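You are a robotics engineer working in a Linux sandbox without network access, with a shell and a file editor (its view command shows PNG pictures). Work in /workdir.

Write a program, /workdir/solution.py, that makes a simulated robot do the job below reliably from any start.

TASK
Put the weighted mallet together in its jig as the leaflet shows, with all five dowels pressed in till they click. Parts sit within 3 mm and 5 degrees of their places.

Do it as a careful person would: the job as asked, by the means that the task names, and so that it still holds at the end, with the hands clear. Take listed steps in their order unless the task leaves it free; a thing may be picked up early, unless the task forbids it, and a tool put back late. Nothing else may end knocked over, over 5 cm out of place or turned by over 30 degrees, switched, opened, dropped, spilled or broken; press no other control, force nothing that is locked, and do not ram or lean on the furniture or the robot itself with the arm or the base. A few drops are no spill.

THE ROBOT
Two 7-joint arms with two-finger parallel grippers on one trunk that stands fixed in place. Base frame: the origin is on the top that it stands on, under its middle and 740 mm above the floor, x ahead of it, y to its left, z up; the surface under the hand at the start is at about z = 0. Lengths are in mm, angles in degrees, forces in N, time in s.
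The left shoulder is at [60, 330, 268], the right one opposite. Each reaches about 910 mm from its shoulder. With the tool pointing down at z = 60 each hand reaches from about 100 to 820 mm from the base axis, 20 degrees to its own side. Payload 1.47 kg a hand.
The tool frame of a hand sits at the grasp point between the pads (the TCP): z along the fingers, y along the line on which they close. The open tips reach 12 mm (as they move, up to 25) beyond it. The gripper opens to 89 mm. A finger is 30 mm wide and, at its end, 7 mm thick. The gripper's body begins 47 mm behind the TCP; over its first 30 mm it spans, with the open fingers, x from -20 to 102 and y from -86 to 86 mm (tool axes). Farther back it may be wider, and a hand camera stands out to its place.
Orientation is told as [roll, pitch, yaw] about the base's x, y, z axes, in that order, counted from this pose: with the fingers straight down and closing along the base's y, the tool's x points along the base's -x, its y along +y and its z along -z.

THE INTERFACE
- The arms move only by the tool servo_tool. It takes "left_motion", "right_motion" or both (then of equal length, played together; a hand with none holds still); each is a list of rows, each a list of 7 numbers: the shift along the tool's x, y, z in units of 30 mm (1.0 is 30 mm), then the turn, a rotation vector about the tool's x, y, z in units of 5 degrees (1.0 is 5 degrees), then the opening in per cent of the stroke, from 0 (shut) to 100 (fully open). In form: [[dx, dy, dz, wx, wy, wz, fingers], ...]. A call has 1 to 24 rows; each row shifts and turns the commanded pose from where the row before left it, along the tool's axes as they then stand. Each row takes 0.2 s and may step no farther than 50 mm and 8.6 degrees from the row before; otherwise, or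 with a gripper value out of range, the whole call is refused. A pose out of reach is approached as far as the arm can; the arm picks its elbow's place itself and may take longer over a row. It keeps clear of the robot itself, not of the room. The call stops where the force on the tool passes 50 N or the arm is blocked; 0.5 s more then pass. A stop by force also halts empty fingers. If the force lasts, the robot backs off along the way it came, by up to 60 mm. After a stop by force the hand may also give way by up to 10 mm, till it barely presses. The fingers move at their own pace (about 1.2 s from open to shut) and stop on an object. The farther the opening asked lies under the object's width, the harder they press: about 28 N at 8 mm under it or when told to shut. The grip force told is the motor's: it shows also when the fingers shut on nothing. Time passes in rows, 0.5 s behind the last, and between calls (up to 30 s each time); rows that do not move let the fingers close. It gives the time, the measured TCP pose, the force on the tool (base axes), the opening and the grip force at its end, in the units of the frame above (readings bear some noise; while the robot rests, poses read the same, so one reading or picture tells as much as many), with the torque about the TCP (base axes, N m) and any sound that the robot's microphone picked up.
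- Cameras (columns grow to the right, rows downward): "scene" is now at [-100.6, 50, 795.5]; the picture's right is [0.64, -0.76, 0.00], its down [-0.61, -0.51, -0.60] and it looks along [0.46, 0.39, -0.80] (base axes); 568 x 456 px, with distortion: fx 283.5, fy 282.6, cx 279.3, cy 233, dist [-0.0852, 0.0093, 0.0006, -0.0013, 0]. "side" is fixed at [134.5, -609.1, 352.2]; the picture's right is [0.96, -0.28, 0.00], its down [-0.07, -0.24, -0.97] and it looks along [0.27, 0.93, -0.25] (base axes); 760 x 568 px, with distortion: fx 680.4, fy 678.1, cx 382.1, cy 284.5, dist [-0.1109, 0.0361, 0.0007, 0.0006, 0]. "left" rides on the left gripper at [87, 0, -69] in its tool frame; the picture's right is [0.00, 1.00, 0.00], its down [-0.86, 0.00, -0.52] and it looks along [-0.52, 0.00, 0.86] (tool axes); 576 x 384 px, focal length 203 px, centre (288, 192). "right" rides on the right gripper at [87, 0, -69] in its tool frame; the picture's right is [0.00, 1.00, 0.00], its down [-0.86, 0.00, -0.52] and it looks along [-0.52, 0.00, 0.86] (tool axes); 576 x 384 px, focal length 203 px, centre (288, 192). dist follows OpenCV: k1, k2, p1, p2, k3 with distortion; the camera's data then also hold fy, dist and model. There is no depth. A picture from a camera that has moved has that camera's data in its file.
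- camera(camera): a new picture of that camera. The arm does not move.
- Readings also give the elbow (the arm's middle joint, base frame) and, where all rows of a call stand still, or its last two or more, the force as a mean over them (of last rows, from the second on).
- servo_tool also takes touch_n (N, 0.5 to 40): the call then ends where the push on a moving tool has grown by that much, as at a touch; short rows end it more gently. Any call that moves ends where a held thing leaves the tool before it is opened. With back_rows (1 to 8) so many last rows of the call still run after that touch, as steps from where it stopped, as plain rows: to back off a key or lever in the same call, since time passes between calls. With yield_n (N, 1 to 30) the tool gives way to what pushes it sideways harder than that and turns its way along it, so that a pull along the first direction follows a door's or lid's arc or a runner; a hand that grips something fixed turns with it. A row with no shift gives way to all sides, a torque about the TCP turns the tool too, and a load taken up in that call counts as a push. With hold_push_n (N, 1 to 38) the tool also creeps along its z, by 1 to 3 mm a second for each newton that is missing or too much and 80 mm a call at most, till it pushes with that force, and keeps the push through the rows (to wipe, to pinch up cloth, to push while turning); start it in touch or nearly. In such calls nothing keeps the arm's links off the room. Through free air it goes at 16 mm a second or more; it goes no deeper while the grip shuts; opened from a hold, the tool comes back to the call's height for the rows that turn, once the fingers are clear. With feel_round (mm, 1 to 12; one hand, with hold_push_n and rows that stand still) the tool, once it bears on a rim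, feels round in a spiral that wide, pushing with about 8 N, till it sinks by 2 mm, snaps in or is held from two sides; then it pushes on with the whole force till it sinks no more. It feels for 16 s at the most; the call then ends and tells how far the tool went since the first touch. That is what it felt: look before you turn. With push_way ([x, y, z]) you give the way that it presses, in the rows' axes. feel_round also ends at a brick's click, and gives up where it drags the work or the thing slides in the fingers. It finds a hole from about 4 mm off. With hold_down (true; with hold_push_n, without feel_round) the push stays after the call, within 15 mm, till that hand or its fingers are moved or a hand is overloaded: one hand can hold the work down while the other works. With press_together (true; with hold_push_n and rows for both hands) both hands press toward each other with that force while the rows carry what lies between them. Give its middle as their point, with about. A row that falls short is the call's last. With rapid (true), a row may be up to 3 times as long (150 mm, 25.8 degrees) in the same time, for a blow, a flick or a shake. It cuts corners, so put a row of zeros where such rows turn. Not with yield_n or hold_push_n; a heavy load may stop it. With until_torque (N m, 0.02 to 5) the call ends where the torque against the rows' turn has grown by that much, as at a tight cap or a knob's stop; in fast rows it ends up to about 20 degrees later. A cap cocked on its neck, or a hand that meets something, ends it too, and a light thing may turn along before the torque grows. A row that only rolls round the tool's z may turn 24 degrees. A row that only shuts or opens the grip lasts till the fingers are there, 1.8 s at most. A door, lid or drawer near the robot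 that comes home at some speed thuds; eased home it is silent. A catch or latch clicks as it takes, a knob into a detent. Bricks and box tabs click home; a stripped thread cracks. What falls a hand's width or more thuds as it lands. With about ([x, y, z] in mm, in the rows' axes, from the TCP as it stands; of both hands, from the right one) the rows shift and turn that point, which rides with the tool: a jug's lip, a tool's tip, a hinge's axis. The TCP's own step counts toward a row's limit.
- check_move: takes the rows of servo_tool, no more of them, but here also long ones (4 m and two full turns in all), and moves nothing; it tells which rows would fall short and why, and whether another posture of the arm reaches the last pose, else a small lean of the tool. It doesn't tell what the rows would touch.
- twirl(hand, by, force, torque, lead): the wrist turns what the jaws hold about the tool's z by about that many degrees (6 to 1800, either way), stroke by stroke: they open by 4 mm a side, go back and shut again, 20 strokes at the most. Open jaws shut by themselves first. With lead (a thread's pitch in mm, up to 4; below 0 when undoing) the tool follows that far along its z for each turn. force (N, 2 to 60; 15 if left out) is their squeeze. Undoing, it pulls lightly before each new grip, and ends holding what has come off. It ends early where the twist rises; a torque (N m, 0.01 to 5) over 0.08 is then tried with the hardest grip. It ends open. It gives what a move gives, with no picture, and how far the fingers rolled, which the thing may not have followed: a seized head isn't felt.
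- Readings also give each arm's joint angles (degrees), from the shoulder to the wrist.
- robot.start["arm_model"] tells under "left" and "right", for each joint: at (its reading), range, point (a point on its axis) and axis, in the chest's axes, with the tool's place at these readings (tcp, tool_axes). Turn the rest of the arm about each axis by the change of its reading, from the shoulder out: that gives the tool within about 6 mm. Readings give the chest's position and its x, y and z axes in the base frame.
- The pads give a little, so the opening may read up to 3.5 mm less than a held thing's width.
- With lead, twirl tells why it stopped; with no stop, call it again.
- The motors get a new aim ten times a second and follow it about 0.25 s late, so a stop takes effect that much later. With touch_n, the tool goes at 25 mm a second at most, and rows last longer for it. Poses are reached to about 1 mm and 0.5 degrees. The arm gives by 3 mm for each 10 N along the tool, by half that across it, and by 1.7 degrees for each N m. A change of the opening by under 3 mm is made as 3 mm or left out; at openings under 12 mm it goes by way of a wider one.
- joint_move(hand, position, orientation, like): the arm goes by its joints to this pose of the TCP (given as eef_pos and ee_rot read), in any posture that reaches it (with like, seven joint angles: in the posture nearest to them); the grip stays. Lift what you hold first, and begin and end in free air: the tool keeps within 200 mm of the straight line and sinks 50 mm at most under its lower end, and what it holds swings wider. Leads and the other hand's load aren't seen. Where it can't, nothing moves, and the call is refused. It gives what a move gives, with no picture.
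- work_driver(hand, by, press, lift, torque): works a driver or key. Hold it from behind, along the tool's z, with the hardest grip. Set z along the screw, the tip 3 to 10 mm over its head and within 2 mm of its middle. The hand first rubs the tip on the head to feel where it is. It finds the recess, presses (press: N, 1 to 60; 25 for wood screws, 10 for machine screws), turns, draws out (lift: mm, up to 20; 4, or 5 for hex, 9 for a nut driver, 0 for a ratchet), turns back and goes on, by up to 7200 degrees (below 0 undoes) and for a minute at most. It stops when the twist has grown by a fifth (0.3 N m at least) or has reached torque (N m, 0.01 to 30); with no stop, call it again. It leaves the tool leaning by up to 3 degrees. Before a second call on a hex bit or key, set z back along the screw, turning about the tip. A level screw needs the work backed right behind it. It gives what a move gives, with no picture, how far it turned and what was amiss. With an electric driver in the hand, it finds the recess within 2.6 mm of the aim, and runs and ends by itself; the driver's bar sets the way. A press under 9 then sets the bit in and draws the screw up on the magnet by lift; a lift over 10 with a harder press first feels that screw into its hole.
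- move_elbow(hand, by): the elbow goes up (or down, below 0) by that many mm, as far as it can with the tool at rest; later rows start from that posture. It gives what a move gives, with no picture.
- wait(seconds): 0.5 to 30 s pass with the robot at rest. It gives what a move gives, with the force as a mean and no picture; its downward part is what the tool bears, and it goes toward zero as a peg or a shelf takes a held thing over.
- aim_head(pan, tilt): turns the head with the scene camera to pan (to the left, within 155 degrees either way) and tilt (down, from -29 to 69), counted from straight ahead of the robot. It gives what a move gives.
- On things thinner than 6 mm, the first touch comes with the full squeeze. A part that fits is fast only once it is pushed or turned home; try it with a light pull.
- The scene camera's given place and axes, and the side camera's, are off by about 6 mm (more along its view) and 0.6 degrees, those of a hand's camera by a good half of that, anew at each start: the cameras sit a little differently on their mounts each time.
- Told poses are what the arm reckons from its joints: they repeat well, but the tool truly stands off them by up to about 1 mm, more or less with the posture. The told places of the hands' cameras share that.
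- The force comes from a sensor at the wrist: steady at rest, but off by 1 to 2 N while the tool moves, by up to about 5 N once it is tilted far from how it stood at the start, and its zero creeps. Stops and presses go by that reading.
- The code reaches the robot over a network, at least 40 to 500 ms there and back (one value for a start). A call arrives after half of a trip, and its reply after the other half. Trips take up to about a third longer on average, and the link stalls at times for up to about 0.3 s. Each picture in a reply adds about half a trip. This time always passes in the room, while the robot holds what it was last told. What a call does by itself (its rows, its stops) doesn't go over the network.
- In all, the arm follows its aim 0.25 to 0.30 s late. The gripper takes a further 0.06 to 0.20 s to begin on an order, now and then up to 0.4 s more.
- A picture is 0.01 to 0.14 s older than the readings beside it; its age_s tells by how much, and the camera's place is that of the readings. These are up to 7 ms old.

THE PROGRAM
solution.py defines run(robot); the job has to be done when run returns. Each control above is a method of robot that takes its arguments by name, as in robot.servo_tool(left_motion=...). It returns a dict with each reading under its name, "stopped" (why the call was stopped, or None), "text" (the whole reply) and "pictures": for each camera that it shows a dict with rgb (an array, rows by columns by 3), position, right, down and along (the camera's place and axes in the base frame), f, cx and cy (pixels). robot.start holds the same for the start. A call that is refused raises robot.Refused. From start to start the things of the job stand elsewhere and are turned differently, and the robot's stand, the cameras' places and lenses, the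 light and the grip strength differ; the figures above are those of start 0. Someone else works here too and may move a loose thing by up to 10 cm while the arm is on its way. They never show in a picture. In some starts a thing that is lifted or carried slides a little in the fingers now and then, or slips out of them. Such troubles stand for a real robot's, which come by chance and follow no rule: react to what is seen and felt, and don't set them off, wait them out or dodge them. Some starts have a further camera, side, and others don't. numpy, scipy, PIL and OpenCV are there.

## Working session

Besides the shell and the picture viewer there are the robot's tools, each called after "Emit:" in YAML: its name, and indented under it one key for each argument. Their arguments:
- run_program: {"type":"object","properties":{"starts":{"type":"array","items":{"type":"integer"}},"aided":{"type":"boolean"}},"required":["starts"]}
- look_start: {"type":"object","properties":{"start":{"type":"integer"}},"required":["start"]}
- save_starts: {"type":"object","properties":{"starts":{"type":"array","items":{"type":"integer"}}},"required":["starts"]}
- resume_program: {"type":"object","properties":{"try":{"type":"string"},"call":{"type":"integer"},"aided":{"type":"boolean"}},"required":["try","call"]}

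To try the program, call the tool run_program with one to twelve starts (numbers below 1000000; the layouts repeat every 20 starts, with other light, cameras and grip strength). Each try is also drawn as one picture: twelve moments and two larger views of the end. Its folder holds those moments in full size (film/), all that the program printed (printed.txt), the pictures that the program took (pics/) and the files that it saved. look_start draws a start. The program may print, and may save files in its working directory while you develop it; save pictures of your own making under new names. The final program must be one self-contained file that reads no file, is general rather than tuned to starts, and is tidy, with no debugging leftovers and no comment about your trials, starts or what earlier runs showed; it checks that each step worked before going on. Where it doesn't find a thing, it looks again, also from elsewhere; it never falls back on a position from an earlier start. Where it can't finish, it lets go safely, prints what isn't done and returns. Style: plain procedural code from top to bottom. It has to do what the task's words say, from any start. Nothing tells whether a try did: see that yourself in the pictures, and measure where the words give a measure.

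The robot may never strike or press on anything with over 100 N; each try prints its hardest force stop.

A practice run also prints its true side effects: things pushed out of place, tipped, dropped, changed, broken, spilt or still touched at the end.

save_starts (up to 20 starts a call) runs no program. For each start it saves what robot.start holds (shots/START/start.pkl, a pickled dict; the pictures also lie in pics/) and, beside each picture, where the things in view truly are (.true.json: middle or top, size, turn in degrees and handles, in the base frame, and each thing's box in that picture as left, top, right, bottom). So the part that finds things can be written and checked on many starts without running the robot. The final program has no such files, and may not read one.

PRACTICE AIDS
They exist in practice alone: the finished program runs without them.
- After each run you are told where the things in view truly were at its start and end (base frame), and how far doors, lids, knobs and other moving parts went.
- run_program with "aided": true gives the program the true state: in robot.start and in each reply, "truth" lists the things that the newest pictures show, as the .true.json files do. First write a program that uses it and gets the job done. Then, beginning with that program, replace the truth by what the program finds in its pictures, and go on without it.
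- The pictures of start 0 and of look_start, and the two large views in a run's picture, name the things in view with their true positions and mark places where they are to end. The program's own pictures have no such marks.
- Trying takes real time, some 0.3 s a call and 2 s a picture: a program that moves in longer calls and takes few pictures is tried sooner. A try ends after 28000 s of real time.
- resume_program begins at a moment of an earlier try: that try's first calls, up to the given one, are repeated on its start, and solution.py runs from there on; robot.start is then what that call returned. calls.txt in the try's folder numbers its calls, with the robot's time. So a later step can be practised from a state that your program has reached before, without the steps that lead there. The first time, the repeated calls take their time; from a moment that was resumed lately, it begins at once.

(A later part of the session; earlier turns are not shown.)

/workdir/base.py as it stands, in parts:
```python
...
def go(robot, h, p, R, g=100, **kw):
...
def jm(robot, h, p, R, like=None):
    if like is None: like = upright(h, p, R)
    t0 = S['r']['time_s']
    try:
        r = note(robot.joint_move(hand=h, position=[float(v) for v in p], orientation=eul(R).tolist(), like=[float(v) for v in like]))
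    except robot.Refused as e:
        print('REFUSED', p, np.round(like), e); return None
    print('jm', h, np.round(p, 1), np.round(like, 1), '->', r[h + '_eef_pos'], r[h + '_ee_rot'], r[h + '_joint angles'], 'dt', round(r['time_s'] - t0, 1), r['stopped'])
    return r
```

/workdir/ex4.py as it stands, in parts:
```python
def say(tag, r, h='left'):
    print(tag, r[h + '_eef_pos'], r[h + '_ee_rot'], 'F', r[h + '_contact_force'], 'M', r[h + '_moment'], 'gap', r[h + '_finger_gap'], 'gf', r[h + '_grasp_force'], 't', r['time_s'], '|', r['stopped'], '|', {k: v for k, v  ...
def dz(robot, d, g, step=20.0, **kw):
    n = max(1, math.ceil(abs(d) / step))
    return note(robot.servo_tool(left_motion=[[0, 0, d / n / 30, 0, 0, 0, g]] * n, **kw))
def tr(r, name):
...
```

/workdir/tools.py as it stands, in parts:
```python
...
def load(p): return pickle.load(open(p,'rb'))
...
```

View /workdir/v/a.png

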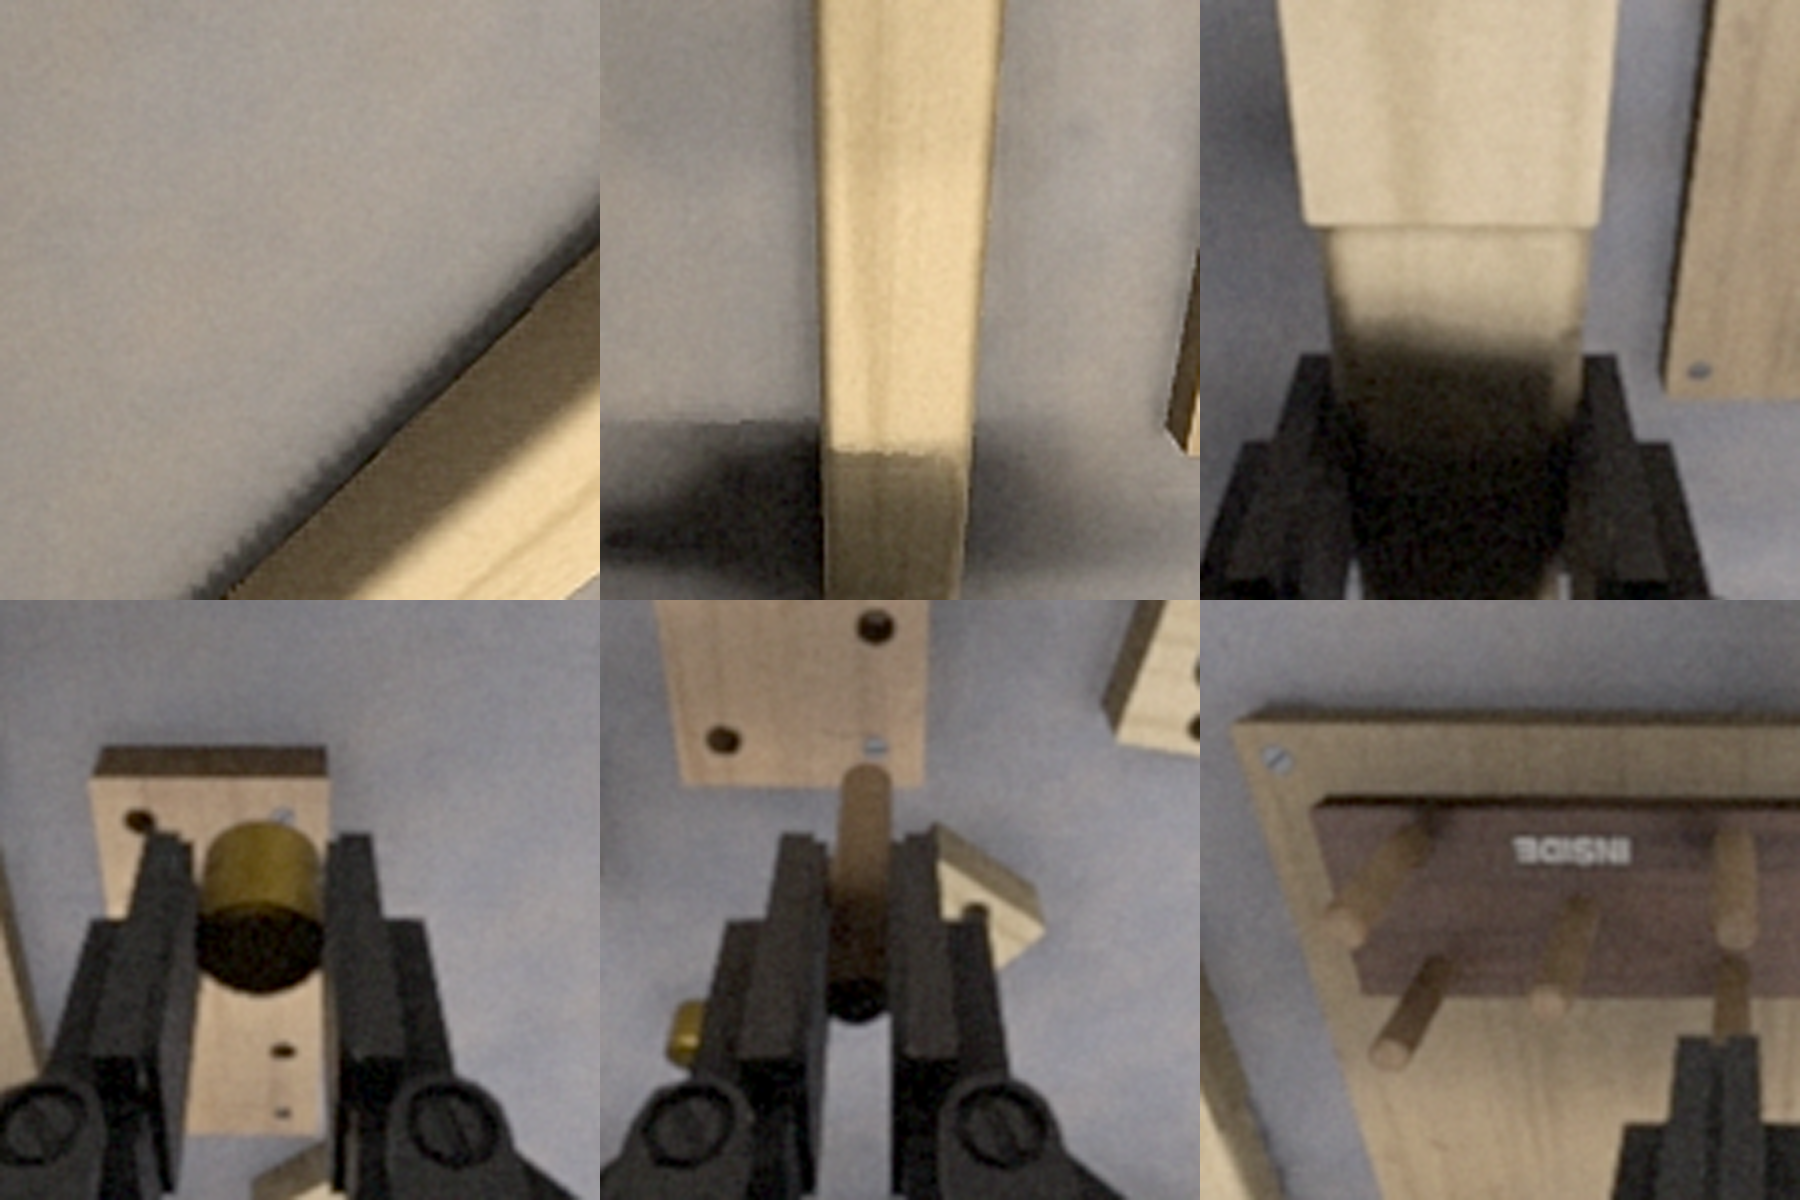

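```bash
mkdir -p /workdir/src && cd /workdir/src && cat > p1.py <<'E'
"""Puts the weighted mallet together in its jig.

The left hand assembles; the right hand only fetches what the left cannot reach. Parts are
found and measured by fitting their edges in the pictures of the hand cameras.
Poses are 4x4 matrices in the base frame, lengths are in mm and angles in degrees.
"""
import itertools
import math

import cv2
import numpy as np
from scipy import fft, ndimage
from scipy.sparse.csgraph import dijkstra
from scipy.spatial import ConvexHull
from scipy.spatial.transform import Rotation

# ---------------------------------------------------------------- The kit and the room

DOWEL_HOLES = [(-19.5, 41), (-19.5, -41), (0, 0), (19.5, 41), (19.5, -41)]
RACK_HOLES = [(-72, 22), (-36, -22), (0, 22), (36, -22), (72, 22)]
CHEEK = dict(boxes=[(-29, 29, -65, 65, 0, 18)], holes=[(x, y, 5.2) for x, y in DOWEL_HOLES],
             period=180, grips=[(0, 58, 0)])

# A thing's frame lies in its underside and is turned as the thing sits in the jig.
# boxes: x0, x1, y0, y1, z0, z1; holes: x, y, radius, in the top of the first box;
# period: the turn that leaves it the same; grips: closing axis, width, x of the best hold;
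# hue: log(red / green) and log(green / blue) against the table's, and their spreads.
KINDS = {
    'jig': dict(boxes=[(-225, 48, -85, 85, 0, 16), (-210, -185, 17.5, 40, 16, 32), (-210, -185, -40, -17.5, 16, 32)],
                holes=[(x, y, 3.7) for x in (-213, 39) for y in (-75, 75)], pocket=(30, 66),
                period=360, hue=(0.14, 0.29, 0.08, 0.1)),
    'rack': dict(boxes=[(-88, 88, -36, 36, 0, 20)], holes=[(x, y, 5.5) for x, y in RACK_HOLES],
                 period=360, hue=(0.18, 0.29, 0.08, 0.1)),
    'marked cheek': dict(CHEEK, hue=(0.25, 0.18, 0.1, 0.08)),
    'red cheek': dict(CHEEK, hue=(0.66, 0.2, 0.18, 0.12)),
    'handle': dict(boxes=[(-35.5, 35.5, -16, 16, 0, 22), (-224, -35.5, -16, 16, 0, 22)], holes=[(0, 0, 5.5)],
                   bevels=[0, 5], period=360, grips=[(1, 32, -80)], hue=(0.11, 0.27, 0.08, 0.1)),
    'block': dict(boxes=[(-29, 29, -24, 24, 0, 22)], holes=[(-19.5, 0, 5.5), (0, 0, 10.5), (19.5, 0, 5.5)],
                  period=180, grips=[(0, 58, 0), (1, 48, 0)], hue=(0.11, 0.28, 0.08, 0.1)),
    'weight': dict(boxes=[(-10, 10, -10, 10, 0, 21)], radius=10, chamfer=1.0, holes=[(0, 0, 9.4)],
                   hue=(0.18, 0.72, 0.12, 0.22)),
    'dowel': dict(boxes=[(-5, 5, -5, 5, 0, 54)], radius=5, chamfer=1.5, hue=(0.17, 0.28, 0.08, 0.1)),
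    'leaflet': dict(boxes=[(0, 150, -215, 215, 0, 330)]),
    'wall': dict(boxes=[(-1500, 1500, 0, 300, -100, 1500)]),
    'column': dict(boxes=[(-52, 52, -52, 52, 0, 200), (-64, 64, -64, 64, 0, 16)], radius=52),
    'trunk': dict(boxes=[(-45, 45, -45, 45, 0, 900)], radius=45),
}
LEAFLET_LEAN = 36
LOOSE_PARTS = ['marked cheek', 'red cheek', 'handle', 'block', 'block', 'weight', 'weight']

# The leaflet's steps: the part, its x and y in the jig, and the heights of its underside
# when seated, where it first meets the work, and where the fingers let it go.
STEPS = ([('marked cheek', 0, 0, 8, 16, 12)]
         + [('dowel', x, y, 12, 26, 17) for x, y in DOWEL_HOLES]
         + [('handle', 0, 0, 26, 66, 26)]
         + [('block', 0, y, 26, 66, 26) for y in (41, -41)]
         + [('weight', 0, y, 26, 48, 40) for y in (41, -41)]
         + [('red cheek', 0, 0, 48, 66, 48)])

SHOULDERS = {'left': np.array([60.0, 330.0, 268.0]), 'right': np.array([60.0, -330.0, 268.0])}
STROKE = 88.7
CARRY_HEIGHT = 82
CLUTTER_HEIGHT = 45

robot_state = {}
things = []
chance = np.random.default_rng(0)


class Trouble(Exception):
    """Something did not go as it should; the step can be tried again."""


# ---------------------------------------------------------------- Geometry

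def shift(x=0.0, y=0.0, z=0.0):
    pose = np.eye(4)
    pose[:3, 3] = x, y, z
    return pose


def turn(x=0.0, y=0.0, z=0.0):
    """The pose that turns by this rotation vector."""
    pose = np.eye(4)
    pose[:3, :3] = cv2.Rodrigues(np.radians([x, y, z]))[0]
    return pose


def inverse(pose):
    back = np.eye(4)
    back[:3, :3] = pose[:3, :3].T
    back[:3, 3] = -pose[:3, 3] @ pose[:3, :3]
    return back


def carried(pose, points):
    return np.asarray(points, float) @ pose[:3, :3].T + pose[:3, 3]


def unit(vectors):
    return vectors / (np.linalg.norm(vectors, axis=-1, keepdims=True) + 1e-12)


def angle_between(a, b):
    return math.degrees(math.acos(np.clip(unit(np.asarray(a, float)) @ unit(np.asarray(b, float)), -1, 1)))


def turn_between(a, b):
    """The rotation vector from pose a to pose b, in the axes of a."""
    return Rotation.from_matrix(a[:3, :3].T @ b[:3, :3]).as_rotvec(degrees=True)


def tilt_of(pose):
    return angle_between(pose[:3, 2], (0, 0, 1))


def heading_of(vector):
    return math.degrees(math.atan2(vector[1], vector[0]))


FINGERS_DOWN = turn(y=180)


def box_corners(box):
    return np.array(list(itertools.product(box[0:2], box[2:4], box[4:6])), float)


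def box_skin(box, spacing):
    """Points all over the faces of a box."""
    ticks = [np.linspace(a, b, max(2, math.ceil((b - a) / spacing) + 1)) for a, b in zip(box[0::2], box[1::2])]
    points = np.array(list(itertools.product(*ticks)))
    return points[(np.isclose(points, box[0::2]) | np.isclose(points, box[1::2])).any(1)]


def is_round(thing):
    return 'radius' in KINDS[thing['kind']]


def body_corners(kind):
    """The corners of each convex body of a kind."""
    spec = KINDS[kind]
    if 'radius' in spec:
        radius, chamfer, height = spec['radius'], spec['chamfer'], spec['boxes'][0][5]
        rings = [(radius - chamfer, 0), (radius, chamfer), (radius, height - chamfer), (radius - chamfer, height)]
        angles = np.radians(np.arange(0, 360, 18))
        return [np.array([(r * math.cos(a), r * math.sin(a), z) for r, z in rings for a in angles])]
    bodies = []
    for box, bevel in itertools.zip_longest(spec['boxes'], spec.get('bevels', []), fillvalue=0):
        narrow = np.add(box, (0, 0, bevel, -bevel, 0, 0))
        low = np.add(box, (0, 0, 0, 0, bevel, -bevel))
        bodies.append(np.unique(np.vstack([box_corners(narrow), box_corners(low)]), axis=0))
    return bodies


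def edge_samples(a, b, normal_a, normal_b):
    count = max(1, round(np.linalg.norm(b - a) / 5))
    return [np.r_[a + (b - a) * (i + 0.5) / count, unit(b - a), normal_a, normal_b] for i in range(count)]


def model_edges(kind):
    """Rows of points on a kind's edges: place, direction, and the normals of the two faces."""
    spec, rows = KINDS[kind], []
    for corners in body_corners(kind):
        hull = ConvexHull(corners)
        normals = hull.equations[:, :3]
        for i, neighbours in enumerate(hull.neighbors):
            for j in neighbours:
                if j > i and normals[i] @ normals[j] < 0.999:
                    a, b = corners[np.intersect1d(hull.simplices[i], hull.simplices[j])]
                    rows += edge_samples(a, b, normals[i], normals[j])
    top, up, down = spec['boxes'][0][5], (0, 0, 1), (0, 0, -1)
    for x, y, radius in spec.get('holes', []):
        for a in np.linspace(0, 2 * np.pi, 12 if radius < 8 else 20, endpoint=False):
            c, s = math.cos(a), math.sin(a)
            rows.append(np.r_[x + radius * c, y + radius * s, top, -s, c, 0, up, down])
    if 'pocket' in spec:
        x, y = spec['pocket']
        rim = np.array([(x, y, top), (-x, y, top), (-x, -y, top), (x, -y, top)], float)
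        for a, b in zip(rim, np.roll(rim, 1, axis=0)):
            rows += edge_samples(a, b, up, down)
    return np.array(rows)


def prepare_models():
    for kind, spec in KINDS.items():
        if 'hue' in spec:
            spec['edges'] = model_edges(kind)
            spec['corners'] = np.vstack(body_corners(kind))
            spec['middle'] = (spec['corners'].min(0) + spec['corners'].max(0)) / 2
            spec['skin'] = np.vstack([box_skin(box, 10) for box in spec['boxes']])


def middle_of(thing):
    return carried(thing['pose'], KINDS[thing['kind']]['middle'])


def foot_of(thing):
    return carried(thing['pose'], KINDS[thing['kind']]['corners'])[:, 2].min()


def all_of(kind):
    return [thing for thing in things if thing['kind'] == kind]


def others_than(*left_out):
    return [thing for thing in things if all(thing is not out for out in left_out) and not thing.get('lost')]


def solids_of(chosen):
    """The boxes of these things: frames that map points into them, half sizes, corner radii."""
    frames, halves, radii = [], [], []
    for thing in chosen:
        spec = KINDS[thing['kind']]
        for box in thing.get('boxes') or spec['boxes']:
            low, high = np.array(box[0::2], float), np.array(box[1::2], float)
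            frames.append(inverse(thing['pose'] @ shift(*(low + high) / 2)))
            halves.append((high - low) / 2)
            radii.append(spec.get('radius', 0.0))
    return np.reshape(frames, (-1, 4, 4)), np.reshape(halves, (-1, 3)), np.array(radii, float)


def solid_distances(points, solids):
    """For each solid, the distances of the points from it, and how far they are above its top."""
    frames, halves, radii = solids
    local = points @ frames[:, :3, :3].transpose(0, 2, 1) + frames[:, None, :3, 3]
    out = np.abs(local) - halves[:, None]
    across = out[..., :2] + radii[:, None, None]
    sideways = np.linalg.norm(np.maximum(across, 0), axis=2) + np.minimum(across.max(2), 0) - radii[:, None]
    inside = np.minimum(np.maximum(sideways, out[..., 2]), 0)
    return np.hypot(np.maximum(sideways, 0), np.maximum(out[..., 2], 0)) + inside


def solids_near(solids, point, reach):
    near = solid_distances(np.array([point]), solids)[:, 0] < reach
    return tuple(part[near] for part in solids)


def clearances(points, solids):
    """How far each point is from the nearest solid or the table."""
    return np.vstack([solid_distances(points, solids), points[:, 2]]).min(0)


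# ---------------------------------------------------------------- The shape and reach of the arms

def fingertip(gap):
    """How far the tips stand beyond the TCP at this opening."""
    return -29.9 + math.sqrt(55 ** 2 - ((gap - 17) / 2) ** 2)


def finger_boxes(gap, grow=0.0):
    """Pads, knuckles and links of both fingers, widened outward by grow."""
    tip, boxes = fingertip(gap), []
    for thickness, start, end in ((7.5, 0, 16), (13, 16, 37), (22, 37, 52), (42, 52, 110)):
        inner, outer = gap / 2, gap / 2 + thickness + grow
        for y0, y1 in ((inner, outer), (-outer, -inner)):
            boxes.append((-15 - grow, 15 + grow, y0, y1, tip - end, tip - start))
    return boxes


def hand_points(gap, grow=0.0):
    """Points all over the gripper and its camera, in the tool frame."""
    known, key = robot_state['hand points'], (round(gap), grow)
    if key not in known:
        body = [(-24, 24, -56, 56, -80, -47), (-39, 39, -56, 56, -180, -80), (39, 103, -25, 25, -115, -66)]
        fingers = finger_boxes(gap, grow)
        known[key] = np.vstack([box_skin(box, 6) for box in fingers[:4]]
                               + [box_skin(box, 12) for box in fingers[4:6]]
                               + [box_skin(box, 22) for box in fingers[6:] + body])
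    return known[key]


def forward(hand, joints):
    """The tool's pose at these joint angles, and a point and the axis of each joint."""
    model = robot_state['model'][hand]
    rotation, offset, points, axes = np.eye(3), np.array([0, 0, SHOULDERS[hand][2]]), [], []
    for point, axis, change in zip(model['point'], model['axis'], np.radians(joints - model['at'])):
        points.append(rotation @ point + offset)
        axes.append(rotation @ axis)
        rotation = rotation @ cv2.Rodrigues(axis * change)[0]
        offset = points[-1] - rotation @ point
    tool = shift(*(rotation @ model['tcp'] + offset))
    tool[:3, :3] = rotation @ model['tool_axes'].T
    return tool, np.array(points), np.array(axes)


def solve_joints(hand, tool, seed):
    """Joint angles near the seed that give this pose with the seed's third joint, or None."""
    joints, free = np.array(seed, float), [0, 1, 3, 4, 5, 6]
    for _ in range(30):
        now, points, axes = forward(hand, joints)
        error = np.r_[(tool[:3, 3] - now[:3, 3]) / 300, cv2.Rodrigues(tool[:3, :3] @ now[:3, :3].T)[0][:, 0]]
        if np.abs(error).max() < 3e-4:
            joints = (joints + 180) % 360 - 180
            return joints if within_limits(hand, joints) else None
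        jacobian = np.vstack([np.cross(axes, now[:3, 3] - points).T / 300, axes.T])[:, free]
        step = jacobian.T @ np.linalg.solve(jacobian @ jacobian.T + 1e-4 * np.eye(6), error)
        joints[free] += np.degrees(step) * min(1, 0.5 / np.abs(step).max())
    return None


def within_limits(hand, joints):
    low, high = robot_state['model'][hand]['range'].T
    return bool(np.all((joints > low + 5) & (joints < high - 5)))


def arm_balls(hand, joints):
    """The tool's pose, and the centres and radii of balls that cover the arm from the shoulder on."""
    tool, points, axes = forward(hand, joints)
    shoulder, elbow, wrist = points[1] - 68 * axes[1], points[3] + 75 * axes[3], points[5]
    centres = [points[1], shoulder, *np.linspace(shoulder, points[2], 4)[1:], points[3],
               *np.linspace(elbow, wrist, 5), wrist - 60 * axes[5], points[6], points[6] + 60 * tool[:3, 2]]
    return tool, np.array(centres), np.array([58] * 5 + [55] * 3 + [48] * 4 + [45] * 2)


def obstacles_for(hand, *left_out):
    """The solids of all things and of the other arm."""
    other = 'right' if hand == 'left' else 'left'
    tool, centres, radii = arm_balls(other, joints_of(other))
    links = [dict(kind='trunk', pose=shift(*centre), boxes=[(-r, r) * 3]) for centre, r in zip(centres, radii)]
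    gripper = dict(kind='wall', pose=tool, boxes=[(-40, 103, -88, 88, -180, 25)])
    return solids_of(others_than(*left_out) + links + [gripper])


def arm_clearance(hand, joints, solids):
    """How far the arm is from the solids, and its wrist from its own shoulder."""
    _, centres, radii = arm_balls(hand, joints)
    own = np.linalg.norm(centres[:3, None] - centres[None, -4:], axis=2) - radii[:3, None] - radii[None, -4:]
    return min((clearances(centres[1:], solids) - radii[1:]).min(), own.min() + 15)


def posture_for(hand, tools, solids):
    """Joint angles for the last of these poses, in a posture that reaches all of them safely; or None."""
    reach = max(np.linalg.norm(carried(tool, (0, 0, -247)) - SHOULDERS[hand]) for tool in tools)
    if reach > 700:
        return None
    side = -1 if hand == 'left' else 1
    bearing = heading_of(carried(tools[0], (0, 0, -247)) - SHOULDERS[hand])
    roll = side * (bearing - heading_of(tools[0][:3, 1]) + 180)
    for swivel, flipped in [(0, 0), (20, 0), (-20, 0), (0, 1), (40, 0), (-40, 0), (25, 1), (-25, 1),
                            (60, 0), (-60, 0), (50, 1), (-50, 1), (80, 0), (-80, 0)]:
        joints = np.array([side * bearing - swivel, -10, swivel, 135, 0, 50, roll + 90 * side], float)
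        if flipped:
            joints += (0, -10, 0, 20, 180, -90, 180)
        for tool in tools:
            joints = solve_joints(hand, tool, joints)
            if joints is None or arm_clearance(hand, joints, solids) < 25:
                break
        else:
            return joints
    return None
E
cd /workdir && python3 - <<'E'
import pickle,numpy as np
exec(open('src/p1.py').read())
st=pickle.load(open('shots/0/start.pkl','rb'))
robot_state['model']={h:{k:np.array(v,float) for k,v in st['arm_model'][h].items()} for h in ('left','right')}
for m in robot_state['model'].values(): m['axis']=unit(m['axis'])
np.set_printoptions(precision=1,suppress=True)
for h in('left','right'):
  for q in ([0,0,0,130,0,50,0],[20,0,0,130,0,50,0],[0,0,0,130,0,50,20],[0,0,20,130,0,50,0]):
    T=forward(h,np.array(q,float))[0];print(h,q,T[:3,3],heading_of(T[:3,0]),heading_of(T[:3,1]),T[:3,2])
E
```

```text
left [0, 0, 0, 130, 0, 50, 0] [500.7 330.  153.4] -0.0010570587367976603 -90.00107763175467 [ 0.  0. -1.]
left [20, 0, 0, 130, 0, 50, 0] [474.2 179.3 153.4] -20.001057058716803 -110.00107763173466 [ 0. -0. -1.]
left [0, 0, 0, 130, 0, 50, 20] [500.7 330.  153.4] 19.998943054088645 -70.00107774364199 [ 0.  0. -1.]
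left [0, 0, 20, 130, 0, 50, 0] [474.2 179.3 153.4] -20.001057172661746 -110.00107755431553 [ 0. -0. -1.]
right [0, 0, 0, 130, 0, 50, 0] [ 500.6 -329.9  153.5] -0.007737005026243555 -90.00775401122922 [ 0.  0. -1.]
right [20, 0, 0, 130, 0, 50, 0] [ 474.  -179.2  153.5] 19.99226299495376 -70.00775401124922 [ 0.  0. -1.]
right [0, 0, 0, 130, 0, 50, 20] [ 500.6 -329.9  153.5] -20.007736922312333 -110.00775409379527 [ 0.  0. -1.]
right [0, 0, 20, 130, 0, 50, 0] [ 474.  -179.2  153.4] 19.992262961359348 -70.00775404328324 [-0.  0. -1.]
```

```bash
cd /workdir/src && python3 - <<'E'
s=open('p1.py').read()
s=s.replace("heading_of(tools[0][:3, 1]) + 180)","heading_of(tools[0][:3, 1]) - 90)").replace("0, 50, roll + 90 * side]","0, 50, roll]")
s=s.replace('''"""For each solid, the distances of the points from it, and how far they are above its top."""''','''"""For each solid, the distances of the points from it."""''')
open('p1.py','w').write(s)
E
cat > p2.py <<'E'


# ---------------------------------------------------------------- Moving

def reading(hand, name):
    return np.array(robot_state['reading'][f'{hand}_{name}'], float)


def joints_of(hand):
    return reading(hand, 'joint angles')


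def gap_of(hand):
    return float(reading(hand, 'finger_gap'))


def tool_of(hand):
    tool = shift(*reading(hand, 'eef_pos'))
    tool[:3, :3] = Rotation.from_euler('xyz', reading(hand, 'ee_rot'), degrees=True).as_matrix()
    return tool @ FINGERS_DOWN


def load_of(hand):
    """What this hand holds: the thing, its pose in the tool frame and its width; or None."""
    return robot_state['load'].get(hand)


def call(control, **arguments):
    """Uses a control and keeps its readings; a held thing moves along, and its loss is a Trouble."""
    robot = robot_state['robot']
    try:
        reply = getattr(robot, control)(**arguments)
    except robot.Refused as refusal:
        raise Trouble(f'{control} was refused: {refusal}') from None
    robot_state['reading'] = reply
    robot_state['heard'] += str(reply.get('heard', ''))
    stopped = reply['stopped'] or ''
    for hand, load in list(robot_state['load'].items()):
        thing = load['thing']
        thing['pose'] = tool_of(hand) @ load['grip']
        if 'left the tool' in stopped or abs(gap_of(hand) - load['width']) > 4:
            del robot_state['load'][hand]
            thing['lost'] = True
            robot_state['aim'][hand] = tool_of(hand)
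            raise Trouble(f"the {thing['kind']} slipped out of the fingers")
    return stopped


def glide(hand, target, stride=20.0, touch=None):
    """Moves the tool along a straight line; says whether it was stopped on the way."""
    start = robot_state['aim'][hand]
    way, rotation = target[:3, 3] - start[:3, 3], turn_between(start, target)
    count = max(1, math.ceil(np.linalg.norm(way) / stride), math.ceil(np.linalg.norm(rotation) / 5))
    rows = [[*(way @ (start @ turn(*rotation * i / count))[:3, :3] / count / 30), *(rotation / count / 5),
             robot_state['opening'][hand]] for i in range(count)]
    robot_state['aim'][hand] = target
    for first in range(0, count, 24):
        options = {f'{hand}_motion': np.array(rows[first:first + 24]).tolist()}
        if touch:
            options['touch_n'] = touch
        stopped = call('servo_tool', **options)
        if stopped:
            aim = tool_of(hand)
            if "row's line" in stopped:
                share = (aim[:3, 3] - start[:3, 3]) @ way / (way @ way + 1e-9)
                aim = shift(*way * share) @ start @ turn(*rotation * np.clip(share, 0, 1))
            robot_state['aim'][hand] = aim
            return True
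    return False


def set_gap(hand, gap):
    robot_state['opening'][hand] = float(np.clip(100 * gap / STROKE, 0, 100))
    glide(hand, robot_state['aim'][hand])


def outline_of(hand):
    """Points on the hand and on what it holds, in the tool frame."""
    points, load = hand_points(gap_of(hand)), load_of(hand)
    return np.vstack([points, carried(load['grip'], KINDS[load['thing']['kind']]['skin'])]) if load else points


def surroundings(hand):
    return obstacles_for(hand, *[load['thing'] for load in robot_state['load'].values()])


def raised(tool, outline, height=CARRY_HEIGHT):
    """This pose, lifted till the lowest point of the outline is at least at that height."""
    return shift(z=max(0.0, height - carried(tool, outline)[:, 2].min())) @ tool


def rise(hand, height=CARRY_HEIGHT):
    aim = robot_state['aim'][hand]
    target = raised(aim, outline_of(hand), height)
    if target[2, 3] > aim[2, 3] + 2 and glide(hand, target):
        raise Trouble('the hand was stopped on its way up')


def room_left(hand, joints, outline, solids):
    """The clearances of the arm and of the hand with its load, on the way through free air."""
    tool = forward(hand, joints)[0]
    points = carried(tool, outline)
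    free = clearances(points, solids_near(solids, tool[:3, 3], 330)).min()
    return np.array([arm_clearance(hand, joints, solids), min(free, points[:, 2].min() - CLUTTER_HEIGHT)])


def route(hand, goal):
    """Joint angles to pass through, so that the arm gets to the goal clear of everything."""
    start, outline, solids = joints_of(hand), outline_of(hand), surroundings(hand)
    at_ends = np.minimum(room_left(hand, start, outline, solids), room_left(hand, goal, outline, solids))
    needed = np.minimum((25, 12), at_ends - 3)

    def clear(a, b):
        shares = np.linspace(0, 1, int(np.abs(b - a).max() / 2.5) + 3)[1:-1]
        return all((room_left(hand, a + (b - a) * share, outline, solids) >= needed).all()
                   for share in chance.permutation(shares))

    if clear(start, goal):
        return [goal]
    nodes = [start, goal]
    for spread in np.linspace(0.1, 1.5, 400):
        node = start + (goal - start) * chance.uniform(-0.1, 1.1) + chance.normal(0, spread, 7) * (25, 20, 25, 20, 20, 20, 0)
        if (within_limits(hand, node) and forward(hand, node)[0][2, 2] < -0.4
                and (room_left(hand, node, outline, solids) >= (30, 15)).all()):
            nodes.append(node)
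    nodes = np.array(nodes)
    lengths = np.linalg.norm((nodes[:, None] - nodes[None]) * (1, 1.5, 1, 1, 0.6, 0.6, 0.3), axis=2) + 25
    checked = set()
    for _ in range(600):
        before = dijkstra(lengths, indices=1, return_predecessors=True)[1]
        if before[0] < 0:
            break
        path = [0]
        while path[-1] != 1:
            path.append(before[path[-1]])
        for a, b in zip(path, path[1:]):
            if (a, b) not in checked and not clear(nodes[a], nodes[b]):
                lengths[a, b] = lengths[b, a] = np.inf
                break
            checked.add((a, b))
        else:
            return list(nodes[path[1:]])
    raise Trouble('there is no free way for the arm')


def travel(hand, target, posture=None):
    """Takes the tool to a pose in free air."""
    rise(hand)
    if posture is None:
        posture = posture_for(hand, [target], surroundings(hand))
    if posture is None:
        raise Trouble('a place is out of reach')
    way = route(hand, posture)
    for joints in way:
        tool = target if joints is way[-1] else forward(hand, joints)[0]
        angles = Rotation.from_matrix((tool @ FINGERS_DOWN)[:3, :3]).as_euler('xyz', degrees=True)
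        stopped = call('joint_move', hand=hand, position=tool[:3, 3].tolist(), orientation=angles.tolist(),
                       like=joints.tolist())
        robot_state['aim'][hand] = tool_of(hand) if stopped else tool
        if stopped:
            raise Trouble(f'the arm was stopped on its way: {stopped}')


def park(hand):
    """Takes the arm out of the other's way, with its camera looking ahead."""
    side = 1 if hand == 'left' else -1
    for x, y in ((320, 420), (340, 330), (330, 260)):
        target = shift(x, side * y, 320) @ turn(z=-35 * side) @ FINGERS_DOWN
        if np.linalg.norm(tool_of(hand)[:3, 3] - target[:3, 3]) < 5:
            return
        posture = posture_for(hand, [target], surroundings(hand))
        if posture is not None:
            travel(hand, target, posture)
            return


def push_down(hand, lowest, force):
    """Pushes straight down until a click, that height of the TCP or that force; says whether it clicked.

    Under load the arm also gives way sideways, which would tilt and wedge the work, so
    the aim is led against that, step by step.
    """
    line, at_rest = robot_state['aim'][hand], reading(hand, 'contact_force')[2]
    robot_state['heard'] = ''
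    for _ in range(25):
        aim, now = robot_state['aim'][hand][:3, 3], tool_of(hand)[:3, 3]
        if now[2] <= lowest or reading(hand, 'contact_force')[2] - at_rest > force:
            break
        squeeze = max(0.0, now[2] - aim[2])
        lead = (aim - now)[:2] * (1 + 0.7 / squeeze if squeeze > 1 else 1)
        if glide(hand, shift(*np.clip(lead, -9, 9), aim[2] - 1.2 - line[2, 3]) @ line):
            break
        if 'snap' in robot_state['heard'] or 'click' in robot_state['heard']:
            break
    glide(hand, shift(z=tool_of(hand)[2, 3] - line[2, 3]) @ line)
    return 'snap' in robot_state['heard'] or 'click' in robot_state['heard']


# ---------------------------------------------------------------- Seeing

NOMINAL_MOUNT = shift(86.7, 0, -69.5) @ turn(y=-31.14) @ turn(z=90)


def hues_of(rgb):
    """log(red / green), log(green / blue) and the log of the brightness at each pixel."""
    logs = np.log(cv2.GaussianBlur(rgb, (0, 0), 1.0) + 6)
    return np.dstack([logs[..., 0] - logs[..., 1], logs[..., 1] - logs[..., 2], logs.mean(2)])


def grey_of(hues):
    """The hue that this camera gives the grey table."""
    pixels = hues[:220].reshape(-1, 3)
    pixels = pixels[pixels[:, 2] > np.percentile(pixels[:, 2], 15), :2]
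    grey = np.array([0.04, 0.0])
    for reach in (0.2, 0.12, 0.07, 0.05):
        near = np.linalg.norm(pixels - grey, axis=1) < reach
        grey = np.median(pixels[near], axis=0) if near.any() else grey
    return np.r_[grey, 0].astype(np.float32)


def view_from(hand, picture):
    rgb = np.asarray(picture['rgb'], np.float32)
    hues = hues_of(rgb)
    red, green, blue = cv2.split(cv2.GaussianBlur(rgb, (0, 0), 1.0))
    shades = np.dstack([cv2.GaussianBlur(rgb.mean(2), (0, 0), 0.65), 1.3 * (red - green), 1.3 * (green - blue)])
    grey = robot_state['grey'].setdefault(hand, grey_of(hues))
    return dict(hand=hand, tool=tool_of(hand), gap=gap_of(hand), shades=shades, hues=hues - grey,
                focal=picture['f'], centre=np.array([picture['cx'], picture['cy']]) - 0.5)


def look(hand):
    call('wait', seconds=0.5)
    return view_from(hand, robot_state['robot'].camera(camera=hand)['pictures'][hand])


def camera_of(view):
    return view['tool'] @ robot_state['mount'][view['hand']]


def project(view, points):
    """The pixels of these points, and their depths."""
    local = carried(inverse(camera_of(view)), points)
    depth = np.maximum(local[..., 2], 1.0)
    return local[..., :2] / depth[..., None] * view['focal'] + view['centre'], depth


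def sample(image, pixels, interpolation=cv2.INTER_LINEAR):
    pixels = np.clip(pixels, -10, 1000).astype(np.float32)
    return cv2.remap(image, pixels[..., 0], pixels[..., 1], interpolation, borderMode=cv2.BORDER_REPLICATE)


def open_pixels(view):
    """1 where the picture shows neither its own border nor the gripper, else 0."""
    mask = np.zeros(view['shades'].shape[:2], np.float32)
    mask[4:-4, 4:-4] = 1
    for box in finger_boxes(view['gap']) + [(-40, 24, -56, 56, -75, -47)]:
        corners = box_corners(box)
        corners[:, 2] = np.maximum(corners[:, 2], -75)
        pixels = project(view, carried(view['tool'], corners))[0]
        cv2.fillConvexPoly(mask, cv2.convexHull(np.round(pixels).astype(np.int32)), 0)
    return mask


def in_sight(view, points, blockers):
    """Which of the points are in the picture and hidden neither by the gripper nor by these solids."""
    frames, halves, _ = blockers
    eye = camera_of(view)[:3, 3]
    starts = (points + 2.5 * unit(eye - points)) @ frames[:, :3, :3].transpose(0, 2, 1) + frames[:, None, :3, 3]
    ways = (frames[:, :3, :3] @ eye + frames[:, :3, 3])[:, None] - starts
    ways = np.where(np.abs(ways) < 1e-9, 1e-9, ways)
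    a, b = (halves[:, None] - starts) / ways, (-halves[:, None] - starts) / ways
    hidden = (np.maximum(np.minimum(a, b).max(2), 0) < np.minimum(np.maximum(a, b).min(2), 1)).any(0)
    pixels, depth = project(view, points)
    return ~hidden & (depth > 30) & (sample(open_pixels(view), pixels[None])[0] > 0.99)


def edges_facing(kind, pose, eye):
    """The places and directions of the edges that show from this point: outlines and sharp creases."""
    edges = KINDS[kind]['edges']
    toward = unit(carried(inverse(pose), eye) - edges[:, :3])
    a, b = (toward * edges[:, 6:9]).sum(1), (toward * edges[:, 9:12]).sum(1)
    sharp = (edges[:, 6:9] * edges[:, 9:12]).sum(1) < 0.3
    more, less = np.maximum(a, b), np.minimum(a, b)
    shown = np.where(sharp, (more > 0.12) & ((less < 0.02) | (less > 0.12)), (more > 1e-3) & (less <= 1e-3))
    return carried(pose, edges[shown, :3]), edges[shown, 3:6] @ pose[:3, :3].T


def trace_edges(thing, view, width, blockers):
    """Looks for the thing's edges up to width pixels from where they should be.

    Gives the points in sight, their normals in the picture, the offsets found and how clear they are.
    """
    points, directions = edges_facing(thing['kind'], thing['pose'], camera_of(view)[:3, 3])
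    seen = in_sight(view, points, blockers) if len(points) else np.zeros(0, bool)
    if not seen.any():
        return np.zeros((0, 3)), np.zeros((0, 2)), np.zeros(0), np.zeros(0)
    points, directions = points[seen], directions[seen]
    pixels = project(view, points)[0]
    along = unit(project(view, points + 0.1 * directions)[0] - pixels)
    normals = along[:, ::-1] * (1, -1)
    steps = np.arange(-width - 1, width + 1.01, 0.5)
    lines = pixels[:, None] + steps[None, :, None] * normals[:, None]
    left, middle, right = (sample(view['shades'], lines + side * along[:, None], cv2.INTER_CUBIC) for side in (-1, 0, 1))
    mean = (left + middle + right) / 3
    across = np.linalg.norm(mean[:, 2:] - mean[:, :-2], axis=2)
    lengthwise = np.linalg.norm(right - left, axis=2)[:, 2:-2] / 2
    before, at, after, steps = across[:, :-2], across[:, 1:-1], across[:, 2:], steps[2:-2]
    clear = at ** 2 / (at ** 2 + 4 * lengthwise ** 2 + 9) * ((at >= before) & (at > after))
    rows, best = np.arange(len(points)), (clear * at ** 0.3 * np.exp(-0.5 * (steps / width) ** 2)).argmax(1)
    before, at, after = before[rows, best], at[rows, best], after[rows, best]
    offsets = steps[best] + np.clip(0.25 * (before - after) / np.minimum(before - 2 * at + after, -1e-6), -0.3, 0.3)
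    return points, normals, offsets, clear[rows, best]


def blockers_of(thing):
    return solids_near(solids_of(others_than(thing, thing.get('stands for'))), middle_of(thing), 300)


def fit(entries, views, widths=(6, 4, 2.5, 1.5, 1.5), mount=None):
    """Moves things till their edges lie on those in the pictures.

    Each entry is a thing, the axes in which it may move, and how far it is likely to be off along and
    about them. With mount (six such figures) the camera's place on the hand is fitted too.
    """
    slack = np.concatenate([entry[2] for entry in entries] + [mount or (0,) * 6]) * np.tile(
        np.r_[1, 1, 1, np.radians([1, 1, 1])], len(entries) + 1)
    moved = np.zeros(len(slack))
    blockers = [blockers_of(entry[0]) for entry in entries]
    for width in widths:
        rows, offsets, weights = [], [], []
        for (number, (thing, axes, _)), view in itertools.product(enumerate(entries), views):
            points, normals, found, clear = trace_edges(thing, view, width, blockers[number])
            camera = camera_of(view)
            local = carried(inverse(camera), points)
            slope = np.c_[normals, -(normals * local[:, :2]).sum(1) / local[:, 2]] * view['focal'] / local[:, 2:]
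            in_world = slope @ camera[:3, :3].T
            block = np.zeros((len(points), len(slack)))
            block[:, 6 * number:6 * number + 6] = np.c_[in_world @ axes, np.cross(points - middle_of(thing), in_world) @ axes]
            block[:, -6:] = -np.c_[slope, np.cross(local, slope)]
            rows.append(block * slack)
            offsets.append(found)
            weights.append(clear ** 2)
        rows, offsets, weights = np.vstack(rows), np.concatenate(offsets), np.concatenate(weights)
        step = np.zeros(len(slack))
        for scale in (1.0, 0.5, 0.3, 0.3):
            robust = 2 * weights / (1 + ((offsets - rows @ step) / (scale * width)) ** 2)
            step = np.linalg.solve(rows.T @ (rows * robust[:, None]) + np.eye(len(slack)), rows.T @ (robust * offsets) - moved)
        moved += step
        step = (step * slack).reshape(-1, 6)
        for (thing, axes, _), change in zip(entries, step):
            middle = middle_of(thing)
            thing['pose'] = (shift(*middle + axes @ change[:3]) @ turn(*np.degrees(axes @ change[3:]))
                             @ shift(*-middle) @ thing['pose'])
        if mount:
            hand = views[0]['hand']
            robot_state['mount'][hand] = robot_state['mount'][hand] @ shift(*step[-1, :3]) @ turn(*np.degrees(step[-1, 3:]))


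def flat(thing, reach, spin):
    """An entry for fit: the thing slides and turns on what it lies on."""
    return thing, np.eye(3), (reach, reach, 0, 0, 0, spin)


def likeness(kind, hues):
    u, v, spread_u, spread_v = KINDS[kind]['hue']
    return np.exp(-0.5 * (((hues[..., 0] - u) / spread_u) ** 2 + ((hues[..., 1] - v) / spread_v) ** 2))


def support(thing, views):
    """How well the pictures bear the thing out, by its edges and by its colour: each from 0 to 1."""
    blockers, middle = blockers_of(thing), middle_of(thing)
    edges, colours = np.array([0.0, 1e-9]), np.array([0.0, 1e-9])
    for view in views:
        weight = (200 / np.linalg.norm(camera_of(view)[:3, 3] - middle)) ** 3
        points, _, offsets, clear = trace_edges(thing, view, 2, blockers)
        if len(points):
            edges += weight * np.array([(clear * np.exp(-0.5 * (offsets / 0.9) ** 2)).sum(), len(points) + 3])
            inner = np.vstack([points + unit(middle - points) * depth for depth in (3, 6)])
            alike = likeness(thing['kind'], sample(view['hues'], project(view, inner)[0][None])[0])
            colours += weight * np.array([alike.sum(), len(alike)])
    return edges[0] / edges[1], colours[0] / colours[1]


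def plan_view(views, plane, reach, pitch):
    """For each view: its shades and hues drawn onto a square of this plane, and how much each cell counts."""
    ticks = np.arange(-reach, reach + pitch, pitch)
    grid = np.dstack([*np.meshgrid(ticks, ticks, indexing='ij'), np.zeros((len(ticks),) * 2)])
    points = carried(plane, grid)
    for view in views:
        pixels, depth = project(view, points)
        toward = camera_of(view)[:3, 3] - points
        distance = np.linalg.norm(toward, axis=2)
        weight = (sample(open_pixels(view), pixels) > 0.99) * (depth > 30) * (
            200 * np.maximum(toward @ plane[:3, 2], 0) / distance ** 2) ** 2
        weight = cv2.erode(weight.astype(np.float32), np.ones((5, 5), np.uint8))
        yield sample(view['shades'], pixels), sample(view['hues'], pixels), weight


def best_matches(field, pattern, spins, pitch, gain, count):
    """Slides and turns a pattern (x, y, value) over a field; gives scores with poses in the field's plane."""
    size = len(field)
    padded = fft.next_fast_len(size + int(np.abs(pattern[0]).max() * 1.1 / pitch))
    spectrum = fft.fft2(field.astype(np.complex64), (padded, padded))
    best, best_spin = np.full(field.shape, -1.0, np.float32), np.zeros(field.shape)
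    for spin in spins:
        cells = np.round(pattern[0] @ turn(z=spin)[:2, :2].T / pitch).astype(int)
        kernel = np.zeros((padded, padded), np.complex64)
        twist = np.exp(2j * math.radians(spin)) if np.iscomplexobj(pattern[1]) else 1
        np.add.at(kernel, (cells[:, 0], cells[:, 1]), pattern[1] * twist / len(cells))
        score = fft.ifft2(spectrum * np.conj(fft.fft2(kernel)))[:size, :size].real * gain
        best_spin[score > best] = spin
        best = np.maximum(best, score)
    peaks = np.argwhere(best == ndimage.maximum_filter(best, int(12 / pitch) * 2 + 1))
    peaks = peaks[np.argsort(-best[peaks[:, 0], peaks[:, 1]])[:count]]
    return [(best[i, j], shift((i - size // 2) * pitch, (j - size // 2) * pitch) @ turn(z=best_spin[i, j])) for i, j in peaks]


def search(kind, views, ground, stance, reach, count=4):
    """Scores and poses at which a thing of this kind, turned by stance, may rest on the ground plane."""
    spec = KINDS[kind]
    resting = stance @ shift(*-spec['middle'])
    resting = shift(z=-carried(resting, spec['corners'])[:, 2].min()) @ resting
    points, directions = edges_facing(kind, resting, (0, 0, 1e6))
    height, size = np.median(points[:, 2]), np.linalg.norm(points[:, :2], axis=1).max()
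    pitch = 1.5 if size < 50 else 2.0
    reach = pitch * math.ceil((reach + size) / pitch)
    edges, colour, total = 0, 0, 1e-6
    for shades, hues, weight in plan_view(views, ground @ shift(z=height), reach, pitch):
        slopes = (cv2.Sobel(shades, cv2.CV_32F, 0, 1) + 1j * cv2.Sobel(shades, cv2.CV_32F, 1, 0)) / 8
        edges = edges + weight * (slopes ** 2).sum(2) / ((np.abs(slopes) ** 2).sum(2) + 25)
        colour, total = colour + weight * likeness(kind, hues), total + weight
    gain = np.sqrt(cv2.GaussianBlur(colour / total, (0, 0), min(size, 35) / 2 / pitch))
    normals = (directions[:, 1] - 1j * directions[:, 0]) ** 2
    upright = tilt_of(stance) < 1
    period = spec.get('period', 1) if upright else 360 if kind == 'handle' else 180
    spins = np.arange(0, period, min(8, 200 / size))
    matches = best_matches(edges / total, (points[:, :2], normals), spins, pitch, gain, count)
    flips = (0, 180) if period == 360 else (0,)
    return [(score, ground @ pose @ turn(z=flip) @ resting) for score, pose in matches for flip in flips if score > 0.12]
E
```

```text
(no output)
```

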